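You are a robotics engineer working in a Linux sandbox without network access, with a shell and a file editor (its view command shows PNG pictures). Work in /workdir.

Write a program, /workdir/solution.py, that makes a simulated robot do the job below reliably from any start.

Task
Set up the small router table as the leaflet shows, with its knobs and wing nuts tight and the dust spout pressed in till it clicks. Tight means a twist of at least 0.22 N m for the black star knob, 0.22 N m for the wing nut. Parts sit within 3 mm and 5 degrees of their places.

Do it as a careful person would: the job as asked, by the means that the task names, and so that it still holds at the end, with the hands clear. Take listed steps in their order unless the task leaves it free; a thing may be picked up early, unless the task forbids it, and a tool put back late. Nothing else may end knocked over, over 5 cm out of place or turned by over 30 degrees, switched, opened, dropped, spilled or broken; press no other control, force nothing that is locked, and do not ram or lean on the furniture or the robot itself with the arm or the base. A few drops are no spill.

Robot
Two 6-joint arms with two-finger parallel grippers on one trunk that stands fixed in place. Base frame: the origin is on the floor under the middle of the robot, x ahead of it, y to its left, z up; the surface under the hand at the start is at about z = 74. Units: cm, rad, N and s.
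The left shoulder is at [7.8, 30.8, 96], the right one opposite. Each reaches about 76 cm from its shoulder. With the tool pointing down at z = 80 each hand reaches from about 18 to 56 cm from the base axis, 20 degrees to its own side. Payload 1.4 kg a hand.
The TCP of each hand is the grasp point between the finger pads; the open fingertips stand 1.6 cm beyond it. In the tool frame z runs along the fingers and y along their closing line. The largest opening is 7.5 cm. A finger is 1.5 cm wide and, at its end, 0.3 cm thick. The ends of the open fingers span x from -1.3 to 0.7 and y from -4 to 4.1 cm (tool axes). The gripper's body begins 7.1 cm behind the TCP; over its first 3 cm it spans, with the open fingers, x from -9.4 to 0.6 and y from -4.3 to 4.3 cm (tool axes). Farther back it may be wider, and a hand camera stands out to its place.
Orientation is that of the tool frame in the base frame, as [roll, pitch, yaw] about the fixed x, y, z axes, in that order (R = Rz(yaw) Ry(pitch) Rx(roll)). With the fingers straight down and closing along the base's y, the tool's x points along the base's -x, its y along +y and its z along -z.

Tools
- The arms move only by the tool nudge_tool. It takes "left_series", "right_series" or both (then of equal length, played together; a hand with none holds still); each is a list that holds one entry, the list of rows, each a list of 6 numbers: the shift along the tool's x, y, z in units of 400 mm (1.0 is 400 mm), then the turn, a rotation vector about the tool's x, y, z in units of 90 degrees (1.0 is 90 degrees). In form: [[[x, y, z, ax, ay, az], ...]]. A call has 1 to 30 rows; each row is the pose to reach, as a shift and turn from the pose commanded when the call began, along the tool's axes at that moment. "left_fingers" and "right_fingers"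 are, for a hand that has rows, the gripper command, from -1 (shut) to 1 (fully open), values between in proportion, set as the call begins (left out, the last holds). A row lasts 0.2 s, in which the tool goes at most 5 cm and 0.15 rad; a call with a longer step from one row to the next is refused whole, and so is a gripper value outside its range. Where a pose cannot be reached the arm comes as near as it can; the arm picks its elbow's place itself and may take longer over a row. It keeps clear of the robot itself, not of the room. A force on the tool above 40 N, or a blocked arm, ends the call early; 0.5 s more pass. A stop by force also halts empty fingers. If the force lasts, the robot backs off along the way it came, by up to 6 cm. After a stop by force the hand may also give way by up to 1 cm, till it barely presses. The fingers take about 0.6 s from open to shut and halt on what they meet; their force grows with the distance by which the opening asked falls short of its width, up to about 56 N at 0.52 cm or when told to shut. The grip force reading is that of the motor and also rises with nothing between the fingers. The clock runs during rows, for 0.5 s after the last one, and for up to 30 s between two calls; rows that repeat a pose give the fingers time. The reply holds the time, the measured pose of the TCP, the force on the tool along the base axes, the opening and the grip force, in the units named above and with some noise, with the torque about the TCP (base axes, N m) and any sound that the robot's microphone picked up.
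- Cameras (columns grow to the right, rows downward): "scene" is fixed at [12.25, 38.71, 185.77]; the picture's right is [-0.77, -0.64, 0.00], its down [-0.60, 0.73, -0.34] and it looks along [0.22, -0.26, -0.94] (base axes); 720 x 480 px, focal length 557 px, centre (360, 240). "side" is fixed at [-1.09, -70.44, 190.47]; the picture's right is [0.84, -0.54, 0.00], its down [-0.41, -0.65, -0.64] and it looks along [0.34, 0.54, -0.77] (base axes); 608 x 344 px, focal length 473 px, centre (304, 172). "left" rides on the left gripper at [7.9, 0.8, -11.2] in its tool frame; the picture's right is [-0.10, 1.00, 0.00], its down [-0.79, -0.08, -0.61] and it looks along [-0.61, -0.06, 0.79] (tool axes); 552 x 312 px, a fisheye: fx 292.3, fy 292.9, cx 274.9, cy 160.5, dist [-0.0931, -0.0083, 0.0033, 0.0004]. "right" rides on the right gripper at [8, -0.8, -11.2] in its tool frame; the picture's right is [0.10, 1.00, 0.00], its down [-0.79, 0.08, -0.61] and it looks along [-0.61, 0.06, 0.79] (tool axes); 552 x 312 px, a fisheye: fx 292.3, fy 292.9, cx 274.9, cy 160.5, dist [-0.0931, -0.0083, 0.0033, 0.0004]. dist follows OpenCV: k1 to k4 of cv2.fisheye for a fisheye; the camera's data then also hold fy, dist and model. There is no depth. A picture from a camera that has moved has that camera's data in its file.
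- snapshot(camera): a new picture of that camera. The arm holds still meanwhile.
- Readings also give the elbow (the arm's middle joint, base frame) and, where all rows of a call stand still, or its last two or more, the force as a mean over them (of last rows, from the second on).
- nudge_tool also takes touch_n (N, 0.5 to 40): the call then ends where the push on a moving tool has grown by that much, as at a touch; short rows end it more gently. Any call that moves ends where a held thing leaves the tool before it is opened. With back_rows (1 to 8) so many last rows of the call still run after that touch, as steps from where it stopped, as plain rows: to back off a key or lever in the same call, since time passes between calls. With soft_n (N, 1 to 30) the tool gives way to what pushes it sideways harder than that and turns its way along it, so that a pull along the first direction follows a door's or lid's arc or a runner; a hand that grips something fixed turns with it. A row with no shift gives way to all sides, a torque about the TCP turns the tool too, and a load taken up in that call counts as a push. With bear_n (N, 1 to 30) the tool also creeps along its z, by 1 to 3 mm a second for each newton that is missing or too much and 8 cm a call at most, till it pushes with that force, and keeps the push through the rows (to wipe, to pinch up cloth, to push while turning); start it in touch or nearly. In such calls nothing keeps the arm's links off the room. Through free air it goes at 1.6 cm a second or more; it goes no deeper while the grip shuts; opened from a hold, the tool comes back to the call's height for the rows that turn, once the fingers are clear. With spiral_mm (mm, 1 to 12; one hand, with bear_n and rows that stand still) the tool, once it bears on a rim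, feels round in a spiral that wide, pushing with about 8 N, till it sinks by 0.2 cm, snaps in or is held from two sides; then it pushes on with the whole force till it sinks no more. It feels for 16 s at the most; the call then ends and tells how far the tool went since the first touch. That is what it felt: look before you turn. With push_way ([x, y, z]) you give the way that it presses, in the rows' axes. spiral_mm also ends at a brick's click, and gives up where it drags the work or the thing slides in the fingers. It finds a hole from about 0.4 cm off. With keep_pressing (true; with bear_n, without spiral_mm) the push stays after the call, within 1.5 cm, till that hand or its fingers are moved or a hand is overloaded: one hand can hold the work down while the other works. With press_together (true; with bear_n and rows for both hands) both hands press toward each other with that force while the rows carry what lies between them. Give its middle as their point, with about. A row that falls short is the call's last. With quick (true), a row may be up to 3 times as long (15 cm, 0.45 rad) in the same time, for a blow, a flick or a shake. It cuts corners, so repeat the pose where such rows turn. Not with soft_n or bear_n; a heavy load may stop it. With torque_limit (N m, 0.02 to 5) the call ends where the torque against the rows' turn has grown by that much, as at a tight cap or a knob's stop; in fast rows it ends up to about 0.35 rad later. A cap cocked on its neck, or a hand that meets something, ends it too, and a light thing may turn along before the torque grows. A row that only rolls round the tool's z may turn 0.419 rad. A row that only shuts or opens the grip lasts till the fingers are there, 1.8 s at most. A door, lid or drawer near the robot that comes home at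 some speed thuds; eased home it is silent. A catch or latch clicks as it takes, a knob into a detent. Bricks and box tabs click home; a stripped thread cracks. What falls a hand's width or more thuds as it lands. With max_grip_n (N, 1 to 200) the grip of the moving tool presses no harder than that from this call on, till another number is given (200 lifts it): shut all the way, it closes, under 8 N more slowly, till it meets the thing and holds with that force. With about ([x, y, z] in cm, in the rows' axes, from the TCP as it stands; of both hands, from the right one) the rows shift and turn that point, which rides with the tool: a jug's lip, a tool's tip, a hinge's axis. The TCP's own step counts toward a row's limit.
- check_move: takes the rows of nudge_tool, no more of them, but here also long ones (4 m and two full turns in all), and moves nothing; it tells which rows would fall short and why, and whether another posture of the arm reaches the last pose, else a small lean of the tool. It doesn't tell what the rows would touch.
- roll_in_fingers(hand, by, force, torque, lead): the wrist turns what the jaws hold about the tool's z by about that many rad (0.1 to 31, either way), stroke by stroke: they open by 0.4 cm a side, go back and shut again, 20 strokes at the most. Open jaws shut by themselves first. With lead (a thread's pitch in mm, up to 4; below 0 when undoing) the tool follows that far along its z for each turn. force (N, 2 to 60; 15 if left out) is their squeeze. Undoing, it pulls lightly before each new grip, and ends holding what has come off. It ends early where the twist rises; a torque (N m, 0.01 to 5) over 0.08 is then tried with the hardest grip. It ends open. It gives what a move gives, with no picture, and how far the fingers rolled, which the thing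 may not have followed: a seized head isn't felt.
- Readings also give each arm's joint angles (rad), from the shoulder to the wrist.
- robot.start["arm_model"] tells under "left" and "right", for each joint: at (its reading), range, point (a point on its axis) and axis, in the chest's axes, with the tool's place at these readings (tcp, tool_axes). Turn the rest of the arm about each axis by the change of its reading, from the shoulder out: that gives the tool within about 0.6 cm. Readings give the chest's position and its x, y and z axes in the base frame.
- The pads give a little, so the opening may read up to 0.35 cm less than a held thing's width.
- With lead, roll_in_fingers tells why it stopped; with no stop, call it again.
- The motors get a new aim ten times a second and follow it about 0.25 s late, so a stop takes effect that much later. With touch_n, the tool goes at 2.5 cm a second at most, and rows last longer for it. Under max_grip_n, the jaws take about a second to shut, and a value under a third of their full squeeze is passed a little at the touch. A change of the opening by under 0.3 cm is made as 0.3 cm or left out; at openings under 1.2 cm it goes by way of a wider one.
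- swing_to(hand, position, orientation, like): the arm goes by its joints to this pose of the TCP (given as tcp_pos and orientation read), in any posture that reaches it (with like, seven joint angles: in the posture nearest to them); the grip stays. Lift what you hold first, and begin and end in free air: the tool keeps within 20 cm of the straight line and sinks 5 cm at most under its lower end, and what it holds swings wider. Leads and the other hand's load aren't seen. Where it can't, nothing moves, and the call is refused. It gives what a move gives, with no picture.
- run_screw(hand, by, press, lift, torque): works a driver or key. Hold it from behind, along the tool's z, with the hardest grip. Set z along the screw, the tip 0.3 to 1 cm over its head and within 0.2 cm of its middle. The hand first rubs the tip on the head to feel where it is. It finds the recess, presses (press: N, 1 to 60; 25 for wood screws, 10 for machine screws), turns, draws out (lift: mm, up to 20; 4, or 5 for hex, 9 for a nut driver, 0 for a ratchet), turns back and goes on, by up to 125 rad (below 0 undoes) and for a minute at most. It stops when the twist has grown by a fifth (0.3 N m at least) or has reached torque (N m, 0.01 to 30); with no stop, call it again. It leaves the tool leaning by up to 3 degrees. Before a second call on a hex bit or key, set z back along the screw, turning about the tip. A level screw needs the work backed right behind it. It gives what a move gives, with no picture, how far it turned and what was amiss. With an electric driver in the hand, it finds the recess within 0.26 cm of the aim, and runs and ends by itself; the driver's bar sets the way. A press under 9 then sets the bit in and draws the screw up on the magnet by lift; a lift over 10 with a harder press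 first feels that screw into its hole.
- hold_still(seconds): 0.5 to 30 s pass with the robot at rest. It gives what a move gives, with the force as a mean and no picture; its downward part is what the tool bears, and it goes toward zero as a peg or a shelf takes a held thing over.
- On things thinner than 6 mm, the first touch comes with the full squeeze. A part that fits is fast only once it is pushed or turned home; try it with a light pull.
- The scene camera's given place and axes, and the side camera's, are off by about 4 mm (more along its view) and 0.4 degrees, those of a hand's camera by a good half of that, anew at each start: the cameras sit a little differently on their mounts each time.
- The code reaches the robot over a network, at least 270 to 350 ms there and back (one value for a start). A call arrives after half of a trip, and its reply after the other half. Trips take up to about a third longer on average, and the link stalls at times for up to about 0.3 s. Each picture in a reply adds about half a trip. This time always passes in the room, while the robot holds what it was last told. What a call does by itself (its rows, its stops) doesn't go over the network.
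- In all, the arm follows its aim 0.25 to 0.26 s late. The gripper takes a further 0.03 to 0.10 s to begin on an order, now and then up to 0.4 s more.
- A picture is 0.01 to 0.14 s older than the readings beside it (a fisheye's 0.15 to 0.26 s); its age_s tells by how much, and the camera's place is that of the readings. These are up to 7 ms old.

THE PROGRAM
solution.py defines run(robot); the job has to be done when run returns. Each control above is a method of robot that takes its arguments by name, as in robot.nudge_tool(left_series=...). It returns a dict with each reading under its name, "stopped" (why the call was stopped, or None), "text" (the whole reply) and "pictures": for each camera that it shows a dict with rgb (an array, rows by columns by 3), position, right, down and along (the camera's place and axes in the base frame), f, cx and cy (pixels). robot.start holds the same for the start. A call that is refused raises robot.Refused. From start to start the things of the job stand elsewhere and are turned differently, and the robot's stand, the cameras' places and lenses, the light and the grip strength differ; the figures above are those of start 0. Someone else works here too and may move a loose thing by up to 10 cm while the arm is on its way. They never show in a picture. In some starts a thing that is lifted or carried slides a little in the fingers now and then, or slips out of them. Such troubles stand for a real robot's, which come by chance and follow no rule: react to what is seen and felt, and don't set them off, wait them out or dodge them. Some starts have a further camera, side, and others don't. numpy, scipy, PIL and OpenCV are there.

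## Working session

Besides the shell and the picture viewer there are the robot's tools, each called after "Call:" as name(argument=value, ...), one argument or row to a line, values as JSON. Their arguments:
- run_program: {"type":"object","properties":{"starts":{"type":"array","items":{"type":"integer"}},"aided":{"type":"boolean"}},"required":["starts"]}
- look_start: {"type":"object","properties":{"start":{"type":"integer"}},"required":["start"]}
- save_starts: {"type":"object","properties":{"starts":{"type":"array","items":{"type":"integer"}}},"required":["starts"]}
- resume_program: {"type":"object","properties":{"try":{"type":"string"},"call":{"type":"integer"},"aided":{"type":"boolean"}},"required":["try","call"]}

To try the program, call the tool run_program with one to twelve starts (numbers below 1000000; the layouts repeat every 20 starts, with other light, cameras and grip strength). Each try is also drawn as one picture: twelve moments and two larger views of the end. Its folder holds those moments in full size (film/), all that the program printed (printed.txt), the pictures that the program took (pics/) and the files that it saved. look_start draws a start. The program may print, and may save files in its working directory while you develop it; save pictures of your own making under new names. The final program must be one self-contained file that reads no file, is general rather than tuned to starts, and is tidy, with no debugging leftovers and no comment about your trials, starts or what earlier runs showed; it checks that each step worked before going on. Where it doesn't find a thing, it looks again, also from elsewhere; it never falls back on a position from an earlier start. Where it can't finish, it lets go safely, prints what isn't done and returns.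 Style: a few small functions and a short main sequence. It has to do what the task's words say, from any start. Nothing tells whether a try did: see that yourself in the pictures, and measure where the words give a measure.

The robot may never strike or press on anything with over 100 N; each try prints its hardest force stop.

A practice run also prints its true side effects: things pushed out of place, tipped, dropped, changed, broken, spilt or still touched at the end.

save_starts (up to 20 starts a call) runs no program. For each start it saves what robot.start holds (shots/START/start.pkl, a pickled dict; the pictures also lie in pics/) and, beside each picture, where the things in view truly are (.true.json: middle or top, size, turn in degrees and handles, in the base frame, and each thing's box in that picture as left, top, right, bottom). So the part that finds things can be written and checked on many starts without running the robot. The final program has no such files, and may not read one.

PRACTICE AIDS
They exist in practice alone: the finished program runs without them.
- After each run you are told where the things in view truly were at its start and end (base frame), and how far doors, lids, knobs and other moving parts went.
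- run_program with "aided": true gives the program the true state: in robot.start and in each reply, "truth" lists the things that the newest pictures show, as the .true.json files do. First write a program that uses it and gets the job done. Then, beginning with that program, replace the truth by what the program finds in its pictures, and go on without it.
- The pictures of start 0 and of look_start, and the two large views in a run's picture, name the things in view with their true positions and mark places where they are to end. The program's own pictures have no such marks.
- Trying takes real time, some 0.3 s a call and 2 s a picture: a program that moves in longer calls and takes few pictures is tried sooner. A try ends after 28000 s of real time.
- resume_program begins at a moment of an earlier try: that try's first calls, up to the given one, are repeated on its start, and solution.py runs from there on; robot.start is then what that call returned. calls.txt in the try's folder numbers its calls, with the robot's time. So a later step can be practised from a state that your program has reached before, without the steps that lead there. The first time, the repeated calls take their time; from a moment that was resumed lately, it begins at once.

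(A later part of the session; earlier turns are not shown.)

View /workdir/view/sv.png

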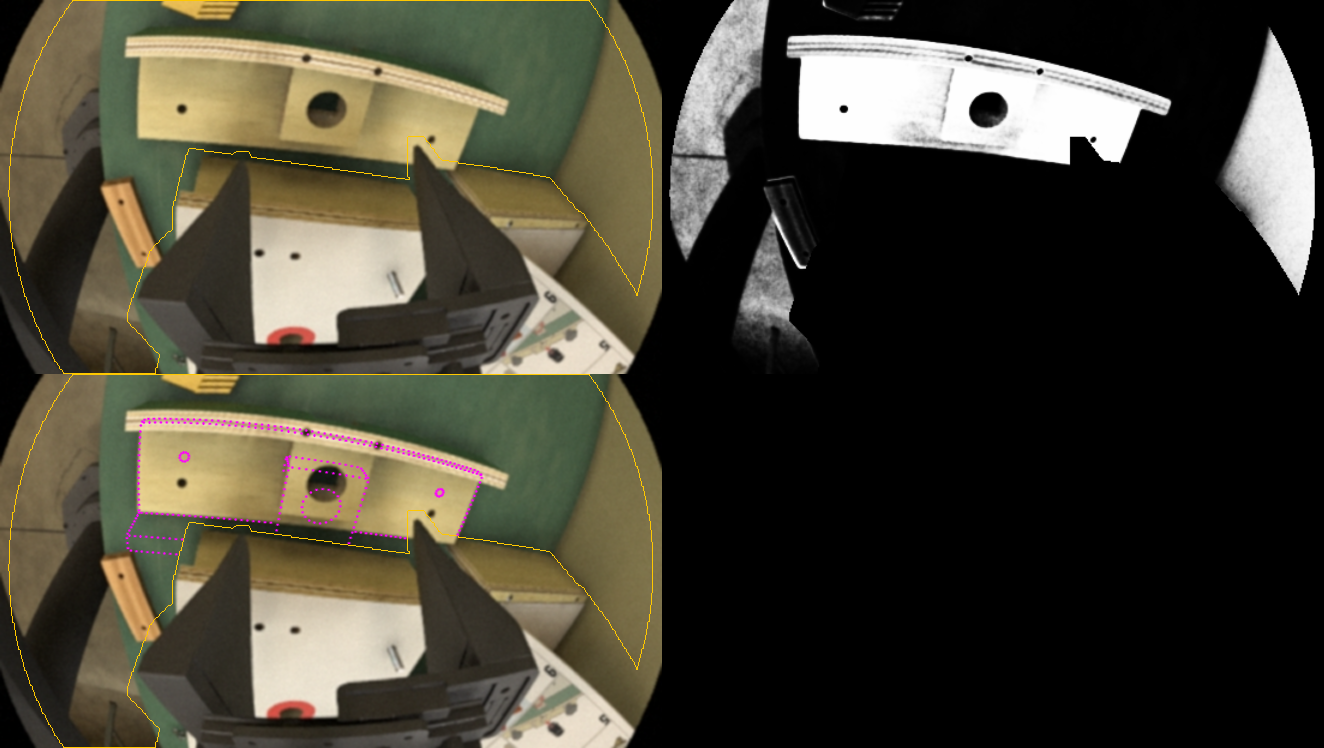

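```bash
cd /workdir && ls && wc -l src/* && cat src/k_job.py
```

```text
ba.py
bench.py
body.py
build.py
cam.py
cams6.pkl
colours.pkl
dev_arm.py
dev_head.py
devlib.py
dry.pkl
dry.py
e1.py
e2.py
e3.py
e4.py
e5.py
e6.py
ed.py
kin.py
lg.sh
lib.py
main.py
main_s.py
map.py
models_dev.py
order.py
pics
plot.py
runs
shots
solution.py
src
src_025
src_028
src_030
src_031
src_old
start0
sv.py
svc.py
t1.py
t10.py
t11.py
t12.py
t13.py
t14.py
t15.py
t16.py
t17.py
t18.py
t19.py
t2.py
t20.py
t21.py
t22.py
t23.py
t24.py
t25.py
t26.py
t27.py
t28.py
t29.py
t3.py
t30.py
t31.py
t32.py
t33.py
t34.py
t35.py
t36.py
t37.py
t38.py
t39.py
t4.py
t40.py
t41.py
t42.py
t43.py
t44.py
t45.py
t46.py
t47.py
t48.py
t49.py
t5.py
t50.py
t6.py
t7.py
t8.py
t9.py
tablefits.pkl
tablefits2.pkl
v1.py
v2.py
v3.py
v4.py
v5.py
view
views6.pkl
   90 src/a_geo.py
  139 src/b_body.py
  137 src/c_cam.py
   52 src/d_kin.py
  176 src/e_arm.py
  121 src/f_kinds.py
   94 src/g_find.py
  168 src/h_plan.py
  196 src/i_see.py
  264 src/j_hand.py
  259 src/k_job.py
 1696 total


# ---------------------------------------------------------------- fitting the parts

PECKS = np.vstack([np.zeros((3, 2)), ring(.07, n=4), ring(.13, n=8), ring(.2, n=10)]) * [1.3, .9]  # along the hand's x and y


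def hover(shop, arm, place, height):
    """Brings the held part so high above its place. Gives the pose of that place, as the hand's camera has it."""
    for _ in range(2):
        view = arm.look()
        table = sight_table(shop, arm, view)
        sight_held(arm, view)
        if table is None:
            raise Trouble('the table is not where it was')
        arm.line(shift(z=height) @ table @ place @ inv(arm.held.T), 1)
    return table @ place


def height_over(arm, seat):
    return (arm.hand() @ arm.held.T)[2, 3] - seat[2, 3]


def touched(arm, rise):
    """Corrects the held part's distance from the camera, as a touch shows it to be so much higher."""
    part, hand = arm.held, arm.hand()
    ray = part.body.middle(hand @ part.T) - arm.camera()[:3, 3]
    part.T, part.gripped = (inv(hand) @ slid(hand @ T, ray, .8 * np.clip(rise, -.3, .3)) for T in (part.T, part.gripped))


def start_on(shop, arm, place):
    """Sets the held part on its studs, its thread or its holes, feeling about if need be. Gives the seat that it found."""
    part, top = arm.held, arm.held.kind.travel
    travel(shop, arm, shift(z=top + 1.3) @ shop.table.T @ place @ inv(part.T))
    for n, aside in enumerate(PECKS):
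        if n % 5 == 0:
            arm.line(shift(z=top + .6) @ shop.table.T @ place @ inv(part.T), 1)
            middle = hover(shop, arm, place, top + .5)
        seat = shift(*arm.hand()[:2, :2] @ aside) @ middle
        arm.line(shift(z=top + .2) @ seat @ inv(part.T), 1)
        arm.press(shift(z=top - .6) @ seat @ inv(part.T), speed=.3)
        log('peck', part.name, n, between(seat, arm.hand() @ part.T) * [10, 10, 10, 1e3, 1e3, 1e3], rd(arm), tru(shop, part.name, place, True), (arm.friction * 1e3).round().ravel())  #dev
        if part.name not in THREADS and height_over(arm, seat) < top - .35:
            return seat
        touched(arm, top - height_over(arm, seat))
        if part.name in THREADS and thread_takes(arm, seat):
            return seat
    raise Trouble(f'the {part.name} does not go in')


def twist(arm, seat, G, start, end):
    """Turns the hand clockwise about a thread's axis; start and end are (angle, height)."""
    angles, heights = np.linspace(start, end, int(abs(end[0] - start[0]) / .12) + 2)[1:].T
    arm.follow(arm.solve(seat @ shift(z=heights) @ turn(Z, -angles) @ G))


def thread_takes(arm, seat):
    """Gives the held part a short turn and a light pull. Tells whether it holds."""
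    height = arm.held.kind.travel - .4
    twist(arm, seat, inv(arm.held.T), (0, height), (min(.8, 1.9 - arm.q[5]), height))
    arm.relax()
    return arm.holds()


def screw_down(arm, seat):
    """Turns the held part clockwise, half a turn at a time, till it is tight."""
    part, width = arm.held, arm.width
    G, lead = inv(part.T), THREADS[part.name] / (2 * pi)
    seat = seat @ turn(Z, between(seat, arm.hand() @ part.T)[5])
    angle, height, tight = 0, part.kind.travel - lead * part.turned, False
    arm.press(seat @ shift(z=height) @ G)
    while not tight:
        if height < -.25 or abs(arm.width - width) > .5:
            raise Trouble(f'the {part.name} does not get tight')
        if arm.q[5] > 1.4:
            arm.relax()
            arm.grip(width + 1.6)
            twist(arm, seat, G, (angle, height), (angle - pi, height))
            arm.grip(0)
            angle -= pi
        step = min(1.6 - arm.q[5], max(height / lead - 6, .3))
        part.turned += step
        twist(arm, seat, G, (angle, height), (angle + step, height - lead * step))
        angle, height = angle + step, height - lead * step
        tight = arm.reply[arm.name + '_moment'][2] > .36
        log('screw', round(angle, 2), round(height * 10, 2), between(seat @ shift(z=height) @ turn(Z, -angle), arm.hand() @ part.T) * [10, 10, 10, 1e3, 1e3, 1e3], rd(arm))  #dev
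    arm.relax()


def regrip(arm):
    """Lets the held part straighten in its seat."""
    arm.relax()
    arm.grip(arm.width + 1)
    arm.grip(0)


def press_home(arm, seat):
    """Presses the held part down, harder and harder, till it sits."""
    for n, force in enumerate((0, 4, 8, 2, 6, 12)):
        if n == 3:
            regrip(arm)
        arm.press(shift(z=-.05) @ seat @ inv(arm.held.T), -force * Z)
        log('press', force, between(seat, arm.hand() @ arm.held.T) * [10, 10, 10, 1e3, 1e3, 1e3], rd(arm))  #dev
        if height_over(arm, seat) < .15:
            break
    arm.relax()


def snap_in(arm, seat):
    """Presses the held spout down till it clicks."""
    arm.press(seat @ inv(arm.held.T), -3 * Z)
    for _ in range(4):
        regrip(arm)
        hand = arm.hand()
        for force in (10, 18, 22, 26, 30):
            if not arm.held.clicked:
                arm.press(hand, -force * Z)
                log('press', force, between(hand, arm.hand()) * [10, 10, 10, 1e3, 1e3, 1e3], rd(arm), arm.reply.get('heard'))  #dev
        arm.press(hand)
        if arm.held.clicked:
            return
    raise Trouble('the spout does not click')


def sits(shop, arm, part, place):
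    """Tells whether the hand's camera shows the part in its place."""
    view, part.T = arm.look(), shop.table.T @ place
    table = sight_table(shop, arm, view)
    if table is None:
        return False
    seen, share, _ = locate(view, part.body, table @ place, within(.2, .2, .15, .02, .02, .1), ASTRAY, shop.cover(part))
    log('check', part.name, round(share, 2), between(table @ place, seen) * [10, 10, 10, 57, 57, 57], tru(shop, part.name, place))  #dev
    shot('check', view, part, seen)  #dev
    return share > .3 and norm(between(table @ place, seen)[:3]) < .35


def check(shop, arm, part, place):
    """Sees whether the part sits in its place, if need be from elsewhere."""
    for _ in range(3):
        if sits(shop, arm, part, place):
            return
        arm.spurned.append(arm.q)
        travel(shop, arm, viewpoint(shop, arm, at(part.T, part.body.edges[::7, :3]), 18), 7.5)
    raise Trouble(f'the {part.name} does not sit in its place')


def take_over(shop, arm, part, place):
    """Grips a part that was left on its way home. Gives its seat."""
    choice = grasps(part)
    costs = grasp_costs(arm, part, part.T[None], shop.others(part), choice, .1)[0, 0]
    spin, g = np.unravel_index(costs.argmin(), costs.shape)
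    seize(shop, arm, part, part.kind.spins[spin] @ choice[0][g], choice[1][g])
    seat = level(arm.hand() @ part.T, shop.table.T @ place)
    return shift(*(shop.table.T @ place)[:3, 3] - seat[:3, 3]) @ seat


def fit(shop):
    """Does the next step, and makes the part one with the table."""
    (name, place), arm = shop.steps[0], shop.arms[0]
    begun = [part for part in shop.named(name) if part.fast]
    if not begun:
        bring_table(shop)
        place = inv(shop.table.T) @ carry(shop, seek(shop, name), shop.table.T @ place)
        freeze(shop, ('held', place))  #dev
    seat = take_over(shop, arm, begun[0], place) if begun else start_on(shop, arm, place)
    part = arm.held
    dict(knob=screw_down, nut=screw_down, spout=snap_in).get(name, press_home)(arm, seat)
    release(shop, arm)
    if name in THREADS:
        place = place @ turn(Z, between(shop.table.T @ place, part.T)[5])
    elif not part.clicked:
        check(shop, arm, part, place)
    log('DONE', name, tru(shop, name, place, True))  #dev
    shop.things.remove(part)
    shop.table.body = shop.table.body.joined(part.body, place, name == 'fence')


def set_aside(shop, arm):
    """Puts the held part down where there is room; one that does not come off the table stays there."""
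    part = arm.held
    part.fast = arm.holds()
    if part.fast:
        return release(shop, arm)
    part.turned = 0
    arm.line(shift(z=3) @ arm.hand(), 1)
    poses = np.array([part.origin, *stages(shop, part, shop.things)])
    costs = grasp_costs(arm, part, poses, shop.things, (inv(part.T)[None], np.array([arm.width]), np.zeros(1)))[1, ..., 0]
    stage, spin = np.unravel_index(costs.argmin(), costs.shape)
    T = poses[stage] @ part.kind.spins[spin]
    arm.spurned.append(arm.solve(T @ inv(part.T)))
    put(shop, arm, T)


def lower(shop, arm):
    """Sets the held part down on whatever is under it."""
    points = at(arm.hand() @ arm.held.T, arm.held.body.edges[::5, :3]) - np.arange(0, 40, .2)[:, None, None] * Z
    meets = (np.minimum(gaps_to(shop.things, points), points[..., 2] - BENCH) < 0).any(1)
    arm.press(shift(z=-.2 * meets.argmax()) @ arm.hand(), speed=1)
    release(shop, arm)


def let_go(shop, arm):
    """Empties the hand and draws it back."""
    arm.settle()
    for way in [set_aside] * 4 + [lower] * 2:
        with suppress(Trouble):
            if arm.held:
                arm.grip(0)
                arm.held = arm.held if arm.width > .6 else None
            if arm.held:
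                way(shop, arm)
    with suppress(Trouble):
        if not arm.held and (gaps_to(shop.things, arm.hand()[:3, 3]) < 3 or arm.hand()[2, 3] < BENCH + 6):
            back_off(arm, arm.width + 1.5)


def persist(shop, step):
    """Does a step; after any trouble it lets go, looks over the bench and tries again."""
    for arm in shop.arms:
        arm.spurned = []
    for attempt in range(9):
        try:
            if attempt:
                survey(shop)
            return step(shop)
        except Exception as error:
            log('TROUBLE', error if isinstance(error, Trouble) else traceback.format_exc())  #dev
            reason = str(error)
        for arm in shop.arms:
            arm.spurned.append(arm.q)
            let_go(shop, arm)
    raise Trouble(reason)


def get_ready(shop):
    for arm in shop.arms:
        arm.settle()
    survey(shop)
    for arm in shop.arms:
        calibrate(shop, arm)
    take_stock(shop, dict(STEPS))
    leftmost = max(at(thing.T, thing.body.edges[:, :3])[:, 1].max() for thing in shop.loose() + [shop.table])
    shop.things.append(Thing('stores', shift(0, leftmost + 5, BENCH)))


def run(robot):
    shop = Shop(robot)
    try:
        persist(shop, get_ready)
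        while shop.steps:
            freeze(shop, len(STEPS) - len(shop.steps))  #dev
            persist(shop, fit)
            shop.steps.pop(0)
    except Trouble as trouble:
        log('GAVE UP', trouble)  #dev
        print(f'Stopped, as {trouble}. Not done:', ', '.join(name for name, _ in shop.steps))
    for arm in shop.arms:
        with suppress(Trouble):
            park(shop, arm)
```

```bash
cd /workdir && cat src/j_hand.py
```

```text
# ---------------------------------------------------------------- moving things about

def approach(shop, arm, part, G, width):
    """Puts the open fingers round a part for grasp G, looking at it on the way."""
    travel(shop, arm, hands_at(part, part.T, G) @ shift(z=-4), width + LEAD)
    for back in (4, 2.2):
        arm.arrive(hands_at(part, part.T, G) @ shift(z=-back), 1)
        sight_part(shop, arm, part)
    arm.press(shift(z=-.1) @ hands_at(part, part.T, G), speed=1)
    arm.arrive(hands_at(part, part.T, G), .4)


def back_off(arm, opening):
    arm.grip(opening)
    arm.line(arm.hand() @ shift(z=-4), 1.5)


def seize(shop, arm, part, G, width):
    approach(shop, arm, part, G, width)
    arm.grip(0)
    log('grip', part.name, arm.width, rd(arm))  #dev
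    if abs(arm.width - width) > .55:
        back_off(arm, width + LEAD)
        raise Trouble(f'the fingers missed the {part.name}')
    aimed = between(np.eye(4), inv(arm.hand()) @ part.T @ G)
    part.origin = part.T
    part.gripped = part.T = shift(aimed[0], 0, aimed[2]) @ turn(Y, aimed[4]) @ inv(G)
    shop.things.remove(part)
    arm.held = part


def pick(shop, arm, part, G, width):
    seize(shop, arm, part, G, width)
    arm.line(shift(z=2) @ arm.hand() @ shift(z=-1), 1.5)
    sight_held(arm, arm.look())


def release(shop, arm):
    part, opening = arm.held, arm.width + 1.3
    part.T, arm.held = arm.hand() @ part.T, None
    shop.things.append(part)
    back_off(arm, opening)


def put(shop, arm, T):
    """Sets the held part down on the bench."""
    part = arm.held
    travel(shop, arm, shift(z=2) @ T @ inv(part.T) @ shift(z=-1))
    with suppress(Trouble):
        sight_held(arm, arm.look())
    arm.line(shift(z=.6) @ T @ inv(part.T), 1.5)
    arm.press(shift(z=-.15) @ T @ inv(part.T))
    release(shop, arm)
    part.T = level(part.T, T)


def rolled(part, steps):
    """So much of these steps as goes across a lying round part: it rolls, and only half as far."""
    across = np.cross(part.T[:3, 2], Z) * (len(part.kind.spins) > 6)
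    return (steps @ across)[..., None] * across


def stroke(part, step, hold):
    """The fingertips' way in drawing a part by this step: over the start, start, end, over the end. With hold, they press
    on its top, so much of the way from the middle of its bulk to its leading edge; without, they set down behind it."""
    bulk, rolls = max(part.body.corners, key=lambda corners: ConvexHull(corners).volume), rolled(part, step)
    middle, way, outline = at(part.T, bulk.mean(0)) - rolls / 4, unit(step - rolls), at(part.T, part.body.edges[:, :3])
    if hold is None:
        end = np.r_[(middle + way * ((outline - middle) @ way).min() + step)[:2], max(outline[:, 2].min(), outline[:, 2].max() - 1.5)]
        start = end - step - 1.5 * way
    else:
        columns = middle + np.arange(0, 16, .5)[:, None, None] * way + np.arange(5, -1, -.05)[:, None] * Z
        hits = part.gaps(columns) < 0
        column = int(hold * hits.any(1).argmin())
        start = columns[column, hits[column].argmax()]
        end = start + step
    over = (outline[:, 2].max() + .6 - start[2]) * Z
    return shift(*np.array([start + over, start, end, end + over]).T)


def in_the_way(shop, mover, gaps, margin):
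    """For the ways that a thing may be drawn, given a function for its gaps to another thing along each (way, moment):
    what the things in each way cost, and these things."""
    blocking = {thing: near.min(1) < np.minimum(margin, near[:, 0] - .1) for thing in shop.others(mover) for near in [gaps(thing)]}
    costs = sum(blocked * (5 if thing in shop.loose() and thing.name != 'fence' else 999) for thing, blocked in blocking.items())
    return costs, lambda way: [thing for thing in blocking if blocking[thing][way]]


def drag_tool(arm, tips, opening, things):
    """The cost and the pose of the hand, from its fingertips, with which they go this way most easily."""
    rolls, leans, sides = combinations(np.arange(-6, 7) * .3, np.arange(-1, 22) * .06, np.arange(-3, 4) * .25)
    tools = turn(Z, arm.bearing(tips[1, :3, 3]) + sides) @ turn(Y, -leans) @ DOWN @ turn(Z, rolls)
    tools = tools @ shift(*np.tanh(5 * tools[:, 2, :2].T) * [[.55], [.3 + opening / 2]], -1.5)  # the tips' lower corner bears
    q = arm.solve(np.array([tips[0] @ tools @ shift(z=-4), tips[1:3].mean(0) @ tools, *tips[1:, None] @ tools]))
    chosen = np.isfinite(strain(q).sum(0))
    q, cost = q[:, chosen], (leans ** 2 + sides ** 2 + .1 * rolls ** 2)[chosen] + arm.dislike(q[2, chosen])
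    gap, bench = clearances(arm, q, gripper_balls(opening), things, 1)
    cost += (strain(q) + np.where((gap < 0) | (bench < -.15), np.inf, (1 - gap) ** 2)).sum(0)
    return (cost.min(), tools[chosen][cost.argmin()]) if len(cost) else (np.inf, None)


def best_drag(shop, arm, part):
    """A step along the bench that makes the part easier to take: its cost, the step, how to hold the part, the hand's
    pose from its fingertips, and the parts in the way."""
    steps = at(turn(Z, np.arange(32) * pi / 16), np.outer([2.6, *range(4, 23, 2)], X)).reshape(-1, 3)
    steps = steps[norm(rolled(part, steps), axis=1) < 2.7]
    ways, gains = at(part.T, part.body.edges[::7, :3]) + steps[:, None, None] * np.linspace(0, 1, 9)[:, None, None], steps - rolled(part, steps) / 2
    costs, blocking = in_the_way(shop, part, lambda thing: thing.gaps(ways).min(2), .5)
    costs = costs + grasp_costs(arm, part, shift(*gains.T) @ part.T, shop.others(part), grasps(part))[0].min((1, 2)).clip(0, 5)
    costs += .3 * (arm.distance(part.middle() + gains) - 46).clip(0) + .05 * norm(steps, axis=1)
    costs += 999 * (inside(shop.bench, ways[:, -1]).min(1) < min(.5, inside(shop.bench, ways[0, 0]).min()))
    slippery = 8 * (part.name in ('knob', 'nut', 'guard'))
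    holds = {None: 999 * (norm(rolled(part, np.eye(3))) > .5), .2: 1.5 + slippery, .7: 3 + slippery}
    for cost, k, hold in sorted(((cost + poor, k, hold) for k, cost in enumerate(costs) for hold, poor in holds.items()), key=lambda way: way[0])[:400]:
        step = steps[k] * min(1, 8 / norm(steps[k]))
        effort, tool = drag_tool(arm, stroke(part, step, hold), 0 if hold else 1, shop.others(part, *blocking(k)))
        if cost + effort < 999:
            log('drag', part.name, arm.name, step, 'hold', hold, 'cost', cost.round(1), effort.round(1), [t.name for t in blocking(k)], 'lean', np.degrees(np.arccos(-tool[2, 2])).round())  #dev
            return cost + effort, step, hold, tool, blocking(k)
    return np.inf,


def drag(shop, part):
    """Draws a part along the bench with the fingertips, after clearing its way. Gives it as it is seen then."""
    cost, *plan = min(((*best_drag(shop, arm, part), arm) for arm in shop.arms if arm.distance(part.middle()) < 80), key=lambda plan: plan[0], default=[np.inf])
    if cost == np.inf:
        raise Trouble(f'the {part.name} is out of reach')
    step, hold, tool, blocking, arm = plan
    if blocking:
        stow(shop, blocking[0], [Thing(part.name, shift(*step * k + [x, y, 0]) @ part.T) for k in (0, 1, 2) for x, y in ring(3, n=4)])
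        return examine(shop, part)
    travel(shop, arm, stroke(part, step, hold)[0] @ tool @ shift(z=-4), .01 if hold else 1)
    arm.arrive(stroke(part, step, hold)[0] @ tool @ shift(z=-4), 1)
    sight_part(shop, arm, part)
    (above, start, end, after), before, weight = stroke(part, step, hold) @ tool, part.middle(), (5 if hold else 1.5) * Z
    arm.line(above, 1)
    arm.press(start, -weight)
    posture = arm.q
    log('pressed', between(start, arm.hand()) * [10, 10, 10, 1e3, 1e3, 1e3], rd(arm))  #dev
    arm.press(end, .7 * weight[2] * unit(step) - weight, .8)
    log('drawn', (arm.hand() @ inv(tool) - end @ inv(tool))[:3, 3] * 10, rd(arm))  #dev
    arm.line(after, 1)
    part.T = shift(*step - rolled(part, step) / 2) @ part.T
    part = examine(shop, part)
    log('dragged', step, part and part.middle() - before)  #dev
    if part and (part.middle() - before) @ step < .25 * step @ step:
        arm.spurned.append(posture)
    return part


def carry(shop, part, goal, keep_off=()):
    """Takes the part toward the goal, and leaves it in the left hand once it is held fit to go there. Gives the goal as
    the part is turned. Without a goal, the part goes to a free spot."""
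    name = part.name
    for _ in range(15):
        leg = first_leg(shop, part, goal, keep_off)
        if leg is None:
            part = free(shop, part, goal)
        else:
            arm, G, width, target, last = leg
            pick(shop, arm, part, G, width)
            if last:
                return target
            put(shop, arm, target)
            part = examine(shop, part)
        if part is None:
            raise Trouble(f'the {name} is lost from sight')
        if leg and goal is None:
            return None
    raise Trouble(f'the {name} did not get where it should')


def free(shop, part, goal):
    """For a part with no way to its goal: moves a neighbour that is in the way, or else drags the part. Gives the part as
    it is seen then."""
    near = sorted(set(shop.loose()) - {part}, key=lambda thing: part.gaps(thing.middle(), 20))[:3 * (goal is not None)]
    for count, neighbour in enumerate(near, 1):
        leg = first_leg(shop, part, goal, ignored=near[:count])
        if leg:
            stow(shop, neighbour, [Thing(part.name, shift(x, y) @ T) for T in (part.T, leg[3]) for x, y in ring(4, n=6)])
            return examine(shop, part)
    return drag(shop, part)


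def stow(shop, part, keep_off):
    part = examine(shop, part)
    if part:
        carry(shop, part, None, keep_off)


def hauled(T, studs, steps):
    """The poses that the table goes through as these studs are drawn by these steps; it trails behind."""
    poses = [T @ shift(*0 * studs.T)]
    for _ in range(6):
        arms = (poses[-1][:, :3, :3] @ studs[..., None])[..., 0] * [1, 1, 0]
        angles, pivots = np.cross(arms, steps / 6)[:, 2] / (16 ** 2 + (arms ** 2).sum(1)), poses[-1][:, :3, 3] + arms
        poses.append(shift(*(pivots + steps / 6).T) @ turn(Z, angles) @ shift(*-pivots.T) @ poses[-1])
    return np.stack(poses, 1)


def best_haul(shop):
    """How to draw the table so that the next places come within the left arm's reach: the stud, its step, the table's
    poses and the parts in the way. None if there is no need, or no way."""
    arm, table, names = shop.arms[0], shop.table, [name for name, _ in shop.steps]
    reach = np.array([dict(fence=56, guard=56, block=56).get(name, 49) for name in names])
    fence_first = 'fence' in names and all(first_leg(shop, fence, table.T @ FENCE) for fence in shop.named('fence'))
    places, soon = [place[:3, 3] for _, place in shop.steps], 1 if fence_first else 4
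    if 'riser' not in names or (arm.distance(at(table.T, places)) < reach)[:soon].all():
        return None
    studs = STUDS[[True, True, names.count('washer') > 1, 'washer' in names]]
    k, ways, lengths = combinations(np.arange(len(studs)), np.arange(36) * pi / 18, np.arange(0, 19, 2))
    studs, steps = studs[k], lengths[:, None] * turn(Z, ways)[:, :3, 0]
    poses = hauled(table.T, studs, steps)
    rim, beyond = at(poses, table.body.edges[:216:4, :3] - 7.6 * Z), (arm.distance(at(poses[:, -1], places)) - reach + 2).clip(0)
    cost = lengths / 4 + 3 * beyond[:, :soon].sum(1) + .5 * beyond.sum(1) + (arm.distance(at(table.T, studs)) - 52).clip(0)
    cost += (1 - inside(shop.bench, rim[:, -1]).min(1)).clip(0) ** 3 / 4 + 20 * poses[:, -1, 0, 0] ** 2
    clearing, blocking = in_the_way(shop, table, lambda thing: thing.gaps(rim).min(2), 2)
    best = (cost + clearing).argmin()
    log('haul', studs[best], steps[best], 'cost', cost[best].round(1), 'far', beyond[best].round(), 'yaw', np.degrees(between(table.T, poses[best, -1])[5]).round(), 'edge', inside(shop.bench, rim[best, -1]).min().round(1), [t.name for t in blocking(best)])  #dev
    if lengths[best]:
        return studs[best], steps[best], poses[best], blocking(best)


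def haul(shop, stud, step):
    """Draws the table by a stud."""
    arm, handle = shop.arms[0], Thing('stud', shift(*at(shop.table.T, stud)))
    choice = grasps(handle)
    bare = shop.table.without(lambda corners: norm(corners.mean(0)[:2] - stud[:2]) < .1)
    costs = grasp_costs(arm, handle, handle.T[None], shop.others(shop.table) + [bare], choice)[1, 0]
    ends = shift(*step) @ handle.T @ handle.kind.spins[:, None] @ choice[0]
    costs += strain(arm.solve(ends))
    if np.isinf(costs.min()):
        raise Trouble('the table cannot be taken hold of')
    spin, g = np.unravel_index(costs.argmin(), costs.shape)
    G = handle.kind.spins[spin] @ choice[0][g]
    travel(shop, arm, hands_at(handle, handle.T, G) @ shift(z=-4), 2.8)
    if sight_table(shop, arm, arm.look(), .3) is None:
        raise Trouble('the table is not where it was')
    start = hands_at(handle, shift(*at(shop.table.T, stud)), G)
    arm.line(start, 1)
    arm.grip(0)
    log('stud', arm.width)  #dev
    arm.press(shift(*step) @ start, 7 * unit(step), 1)
    log('hauled', between(shift(*step) @ start, arm.hand()) * [10, 10, 10, 1e3, 1e3, 1e3], rd(arm))  #dev
    arm.relax()
    shop.table.T = hauled(shop.table.T, stud[None], between(start, arm.hand())[None, :3] * [1, 1, 0])[0, -1]
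    back_off(arm, 2.8)


def bring_table(shop):
    """Draws the table nearer if need be, after clearing its way."""
    for _ in range(6):
        plan = best_haul(shop)
        if plan is None:
            return
        stud, step, poses, blocking = plan
        if blocking:
            stow(shop, blocking[0], [Thing('table', T @ shift(x, y)) for T in poses[2::2] for x, y in ring(2, n=4)])
            continue
        haul(shop, stud, step)
        if not look_at_table(shop, shop.arms[0], 1):
            raise Trouble('the table is not where it should be')
```

```bash
cd /workdir && cat src/i_see.py src/g_find.py
```

```text
# ---------------------------------------------------------------- keeping track of the things

SURE = .45  # the score of a thing that was seen clearly


def note(shop, view, area, below=2):
    """Replaces the parts in an area that the view should show, if their score is below this, by those it does show."""
    shot('note', view, shop.things[0], None)  #dev
    for thing in shop.named('table', 'leaflet'):
        view.blank(thing.body, thing.T)
    former = [part for part in shop.loose() if not part.on_top() and part.score < below * (
        inside(area, part.middle()) > 0 and view.shows(at(part.T, part.body.edges[:, :3])).mean() > .8)]
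    shop.things = shop.others(*former)
    for part in shop.loose():
        view.blank(part.body, part.T)
    names = [name for name, _ in shop.steps] + ['rack'] if below > SURE else shop.lacking()
    hints = former if view.k else []
    found = [thing for thing in find(view, names, area, hints=hints) if thing.score > SURE - .1 * any(thing.name == hint.name for hint in hints)]
    for _ in range(2):
        for thing in found:
            if thing.name != 'rack' or not shop.named('rack'):
                shop.things.append(thing)
            view.blank(thing.body, thing.T)
            log('   noted', thing.name, thing.middle(), round(thing.score, 2), np.array(thing.dev), off(thing.name, thing.T))  #dev
        found = find(view, shop.lacking(), area)


def place_table(shop, view, camera):
    """Finds the table in a fixed camera's view; the first time, the view is set right by it."""
    poses = [level(seen.T, shift(z=TOP)) for seen in find(view, ['table'], shop.bench) if seen.score > SURE]
    if poses and not shop.table:
        shop.table = Thing('table', poses[0])
        shop.things.append(shop.table)
    if shop.table:
        table, trust = shop.table, within(2, 2, .6, .007, .007, .1)
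        poses = [table.T] + [T @ turn(Z, pi * (T[:3, 0] @ table.T[:3, 0] < 0)) for T in poses]
        seen, share, _ = max((locate(view, table.body, T, trust, trust) for T in poses), key=lambda fit: fit[1])
        log('table seen', camera, round(share, 2), between(table.T, seen))  #dev
        if share > .5 and camera not in shop.cameras:
            view.T = shop.cameras[camera] = table.T @ inv(seen) @ view.T
        elif share > .5 and camera == 'scene' and norm(between(seen, table.T) * [1, 1, 0, 0, 0, 15]) > .7:
            table.T = level(seen, table.T)


def survey(shop):
    """Looks over the bench with the fixed cameras."""
    for arm in shop.arms:
        park(shop, arm)
    for camera, below in (('scene', 2), ('side', SURE)):
        if camera in shop.robot.start['pictures']:
            view = View(shop.robot.snapshot(camera=camera)['pictures'][camera])
            view.T = shop.cameras.get(camera, view.T)
            shop.bench = bench_outline(view) if shop.bench is None else shop.bench
            place_table(shop, view, camera)
            if camera in shop.cameras:
                view.blank(shop.table.body, shop.table.T)
                for leaflet in find(view, ['leaflet'], shop.bench):
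                    if leaflet.score > SURE and (camera == 'scene' or not shop.named('leaflet')):
                        shop.things = shop.others(*shop.named('leaflet')) + [leaflet]
                note(shop, view, work_area(shop), below)
    if not shop.named('leaflet'):
        raise Trouble('the router table and its leaflet are not to be seen')


def work_area(shop):
    """The part of the bench that belongs to this job."""
    near = oblong(0, 100, *(shop.table.T[1, 3] + [-70, 58]))
    return cv2.intersectConvexConvex(shop.bench.astype('f4'), near.astype('f4'))[1][:, 0]


def sight_table(shop, arm, view, doubt=.1):
    """Places the table in the view, and learns from it; it may have moved by doubt. Gives its pose, or None."""
    table, spread = shop.table, np.array([doubt, doubt, .01, 0, 0, doubt / 12])
    loosely = inv(2 * arm.doubt(table.T) + inv(within(*np.hypot(1.5 * spread, [.3] * 3 + [.01] * 3))))
    seen, share, trust = locate(view, table.body, table.T, loosely, loosely, shop.cover(table))
    log('table', arm.name, 'share', round(share, 2), 'sd', np.diag(inv(trust)) ** .5 * [10, 10, 10, 1e3, 1e3, 1e3])  #dev
    shot('table', view, table, seen)  #dev
    if share > .6:
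        seen = arm.learn(view, seen, trust, table.T, spread)
        table.T = level(seen, table.T) if doubt else table.T
        return seen


def look_at_table(shop, arm, doubt, posture=(0, 0)):
    middle = shop.table.T[:3, 3]
    travel(shop, arm, viewpoint(shop, arm, middle + unit(arm.foot[:3, 3] - middle) * [[4, 4, 0]], 22, posture), 7.5)
    return sight_table(shop, arm, arm.look(), doubt) is not None


def calibrate(shop, arm):
    """Learns the arm's errors from looking at the table in several postures."""
    postures = (0, 0), (1.2, 0), (1.2, .5), (0, .55), (-1.2, .5), (-1.2, 0)
    if sum(look_at_table(shop, arm, 0, posture) for posture in postures) < 2:
        raise Trouble(f'the {arm.name} camera does not find the table')


def look_at(shop, points, radius, distance):
    point = points.mean(0)
    arm = shop.nearest(point)
    travel(shop, arm, viewpoint(shop, arm, points, distance), 7.5)
    note(shop, arm.look(), cv2.intersectConvexConvex(work_area(shop), ring(radius, *point[:2]).astype('f4'))[1][:, 0])
    return arm


def search_top(shop, name):
    """Looks for a part that has fallen on the router table's top. Gives it, or None."""
    arm, table = shop.arms[0], shop.table
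    for x in (-8, 8):
        travel(shop, arm, viewpoint(shop, arm, at(table.T, np.c_[ring(9, x), np.zeros(20)]), 22), 7.5)
        view = arm.look()
        sight_table(shop, arm, view)
        view.blank(table.without(lambda corners: corners[:, 2].min() < -8).body, table.T)
        shot('top', view, shop.things[0], None)  #dev
        for part in find(view, [name], at(table.T, table.body.corners[0])[:, :2], TOP):
            log('   on top', part.name, part.middle(), round(part.score, 2), np.array(part.dev), off(part.name, part.T))  #dev
            if part.score > SURE:
                shop.things.append(part)
                return part


def examine(shop, part):
    """Looks at a part from close by. Gives it as it is seen now, or None."""
    if part.on_top():
        return part if part.score > 0 else shop.things.remove(part) or search_top(shop, part.name)
    point, size = part.middle(), part.body.size()
    log('examine', part.name, point)  #dev
    part.score = -1
    arm = look_at(shop, point + 1.2 * (at(part.T, part.body.edges[::7, :3]) - point), 8 + size / 4, 16 + size / 3)
    near = [thing for thing in shop.named(part.name) if norm(thing.middle() - point) < 11]
    if not near:
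        arm.spurned.append(arm.q)
    return min(near, key=lambda thing: norm(thing.middle() - point), default=None)


def take_stock(shop, names):
    """Checks the doubtful parts, then goes over the bench with the hands' cameras while one of these is lacking."""
    for part in shop.loose():
        if part.score < SURE and part in shop.things:
            examine(shop, part)
    area = work_area(shop)
    points = plane(area.min(0) + 7, area.max(0), BENCH + 1, 13).reshape(-1, 3)
    for point in points[(gaps_to(shop.named('table', 'leaflet'), points) > -4) & (inside(area, points) > 0)]:
        if set(names) & set(shop.lacking()) and shop.nearest(point).distance(point) < 78:
            log('sweep', point, shop.lacking())  #dev
            with suppress(Trouble):
                look_at(shop, np.c_[ring(6, *point[:2]), np.full(20, point[2])], 15, 25)


def seek(shop, name):
    """A part of this kind, seen from close by; what lies on it or hides it is moved away first."""
    for n in range(4):
        if not shop.named(name) and n != 2:
            survey(shop)
        if not shop.named(name) and n == 2 and not search_top(shop, name):
            take_stock(shop, [name])
        for part in sorted(shop.named(name), key=lambda part: shop.arms[0].distance(part.middle()))[:1]:
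            seen = examine(shop, part)
            over = [other for other in shop.loose() if other is not seen and other.gaps(part.middle()) < 2]
            if over and not (seen and seen.score > SURE):
                stow(shop, over[0], [Thing(name, shift(x, y) @ part.T) for x, y in ring(4, n=6)])
                seen = examine(shop, part)
            if seen:
                return seen
    raise Trouble(f'no {name} is to be found')


def sight_part(shop, arm, part):
    """Places a lying part more exactly, from where the hand is."""
    view = arm.look()
    seen, share, trust = locate(view, part.body, part.T, within(.35, .35, .15, .015, .015, .06), ASTRAY, shop.cover(part))
    log('part', part.name, 'share', round(share, 2), 'moved', between(part.T, seen) * [10, 10, 10, 57, 57, 57], 'truth', off(part.name, seen))  #dev
    shot('part', view, part, seen)  #dev
    if share < .3:
        part.score = -1
        raise Trouble(f'the {part.name} is not where it was')
    rest = min((level(seen, rest) for rest in part.kind.rests), key=lambda T: norm(between(T, seen)[3:]))
    seen = arm.learn(view, seen, trust, part.body.resting(rest), [9, 9, 99 if part.on_top() else .15, .05, .05, 9])
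    rest = level(seen, rest)
    part.T = shift(*part.body.middle(seen) - part.body.middle(rest)) @ rest if norm(between(rest, seen)[3:]) < .12 else seen


def sight_held(arm, view):
    """Places the held part in the hand, where it may have slid."""
    part, hand = arm.held, arm.hand()
    axes = np.kron(np.eye(2), hand[:3, :3])
    firm, loose = (axes @ within(*spread) @ axes.T for spread in ((.15, .1, .12, .012, .03, .012), (.5, .1, .4, .015, .15, .015)))
    seen, share, _ = locate(view, part.body, hand @ part.T, firm, loose, prior=hand @ part.gripped)
    log('held', part.name, 'share', round(share, 2), 'moved', between(part.T, inv(hand) @ seen) * [10, 10, 10, 57, 57, 57], 'truth', off(part.name, seen), 'w', arm.width)  #dev
    shot('held', view, part, seen)  #dev
    if share < .25 or arm.width < .6:
        raise Trouble(f'the {part.name} is not in the hand as it should be')
    part.T = inv(hand) @ seen
    if norm(between(part.T, part.gripped) * [1, 1, 1, 3, 3, 3]) > .35:
        part.gripped = part.T


# ---------------------------------------------------------------- finding things

LYING, ASTRAY = within(.5, .5, .15, .02, .02, .07), within(.6, .6, .4, .1, .1, .12)  # how well a part's pose is known


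def tints(view):
    """Each pixel's colour against the bench's, and where the bench shows."""
    logs = np.log(view.rgb + 8) @ np.array([[1, 0, 0], [-1, -1, 1], [0, 1, 0]], 'f4')
    green = view.free & (logs[..., 0] < -.08) & (logs[..., 1] < -.05)
    logs -= np.median(logs[green], 0) if green.any() else 0
    logs[logs[..., 2] < -1.35] = BLACK[:3]
    return logs, green


def plane(low, high, z, cell):
    return np.dstack(np.meshgrid(*(np.arange(a, b, cell) for a, b in zip(low, high)), z))


def bench_outline(view):
    points = plane((10, -70), (90, 110), BENCH, .5)
    green = sample(tints(view)[1].astype('u1'), view.pixel(points), cv2.INTER_NEAREST)
    return cv2.convexHull(points[cv2.morphologyEx(green, cv2.MORPH_OPEN, np.ones((9, 9))) > 0][:, :2].astype('f4'))[:, 0]


def silhouette(eye, body, T, cell):
    """The body as seen from eye, on the plane through its middle, and a rim round it."""
    middle, mask = body.middle(T), np.zeros((52, 52), 'u1')
    for patch in body.patches:
        rays = at(T, patch) - eye
        points = eye + rays * (middle[2] - eye[2]) / rays[:, 2:] - middle
        cv2.fillConvexPoly(mask, cv2.convexHull(((points[:, :2] / cell + 26) * 8).clip(-9e3, 9e3).astype('i4')), 1, cv2.LINE_8, 3)
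    return mask.ravel(), (cv2.dilate(mask, np.ones((7, 7))) - mask).ravel()


def rough_fits(view, body, crops, ray, poses, cell):
    """The best of these poses for the blot at the end of a ray, and the best the other way round: scores, shares and
    poses. The crops hold how like the body's colour and how well seen the plane is, for 25 by 25 shifts."""
    eye, middles = view.T[:3, 3], body.middle(poses)
    poses = shift(*(eye + ray * (middles[:, 2:] - eye[2]) / ray[2] - middles).T) @ poses
    masks = np.array([silhouette(eye, body, T, cell) for T in poses], 'f4').T
    (fill, seen), (spill, around) = (crops @ (masks[:, k] / (masks[:, k].sum(0) + 1)) for k in (0, 1))
    scores = fill / np.maximum(seen, .75) * (1 - spill / np.maximum(around, .75) - .5 * (.75 - around).clip(0))
    poses, scores = shift(*(np.array(np.divmod(scores.argmax(0), 25)[::-1]) - 12) * cell) @ poses, scores.max(0)
    best, reaches = np.argsort(-scores)[:4 if view.k else 2], np.geomspace(max(3, 1.3 * cell * view.f[0] / norm(ray)), 1, 5)
    for half in {0, len(poses) // 2}:
        fits = [(scores[k], *refine(view, body, poses[k], LYING, reaches=reaches)[1::-1]) for k in (best + half) % len(poses) if scores[k] > .25]
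        yield from sorted(fits, key=merit)[-1:]


def merit(fit):
    return fit[0] * (.3 + .7 * fit[1])


def candidates(view, name, area, ground, hints):
    """Things of this kind that the view may show in an area: found by colour and outline, fitted by their edges."""
    body, kind, found = SHAPES[name], KINDS[name], []
    like = view.free / (1 + (((tints(view)[0] - kind.colour[:3]) / kind.colour[3:]) ** 2).sum(-1) ** 3)
    if ground == TOP and name == 'washer':  # white on white shows only by its edges
        like = view.free * (view.distances.min(0) < 2)
    hints = [hint.T[None] for hint in hints if hint.name == name]
    rests, cell = hints + [body.resting(kind.lying(rest, pi / 18), ground) for rest in kind.rests], body.size() / 36
    points = plane(area.min(0) - 39 * cell - 2, area.max(0) + 39 * cell + 2, body.middle(rests[len(hints)][0])[2], cell)
    layers = [sample(layer.astype('f4'), pixels) for pixels in [view.pixel(points)] for layer in (like, view.free)]
    soft = cv2.GaussianBlur(layers[0] * (inside(area, points) > -1.5), (0, 0), 7)
    for row, column in np.argwhere((soft == cv2.dilate(soft, np.ones((15, 15)))) & (soft > .1)):
        window = [layer[row - 38:row + 38, column - 38:column + 38] for layer in layers]
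        window[0] = np.maximum(window[0], binary_fill_holes(window[0] > .5) * window[1])
        crops = np.lib.stride_tricks.sliding_window_view(window, (52, 52), (1, 2)).reshape(2, 25 * 25, -1)
        fits = [(score * (1 if rest < len(hints) + kind.usual else .8), share, T) for rest, poses in enumerate(rests)
                for score, share, T in rough_fits(view, body, crops, points[row, column] - view.T[:3, 3], poses, cell)]
        for n, (score, _, T) in enumerate(sorted(fits, key=merit)[:-5:-1] if view.k else ()):  # it may lean on something
            if not n or score > .45 and max(fits, key=merit)[1] < .55:
                fits.append((score, *locate(view, body, T, LYING, ASTRAY)[1::-1]))
        found += [Thing(name, fit[2], merit(fit)) for fit in sorted(fits, key=merit)[-1:]]
        if fits: found[-1].dev = max(fits, key=merit)[:2]  #dev
    return found


def covers(view, thing, other):
    eye = view.T[:3, 3]
    return thing.body.hides(at(inv(thing.T), eye), at(inv(thing.T), [eye + 2 * (other.middle() - eye)]), 0)[0]


def find(view, names, area, ground=BENCH, hints=()):
    """The things of these names (one name for each) that the view shows. Hints are things as they lay before."""
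    found, names = [], list(names)
    for thing in sorted((c for name in set(names) for c in candidates(view, name, area, ground, hints)), key=lambda c: -c.score):
        rivals = [other for other in found if other.name != 'rack' or thing.score < .4]
        if thing.score > .25 and thing.name in names and not any(covers(view, thing, o) or covers(view, o, thing) for o in rivals):
            names.remove(thing.name)
            found.append(thing)
    return found
```

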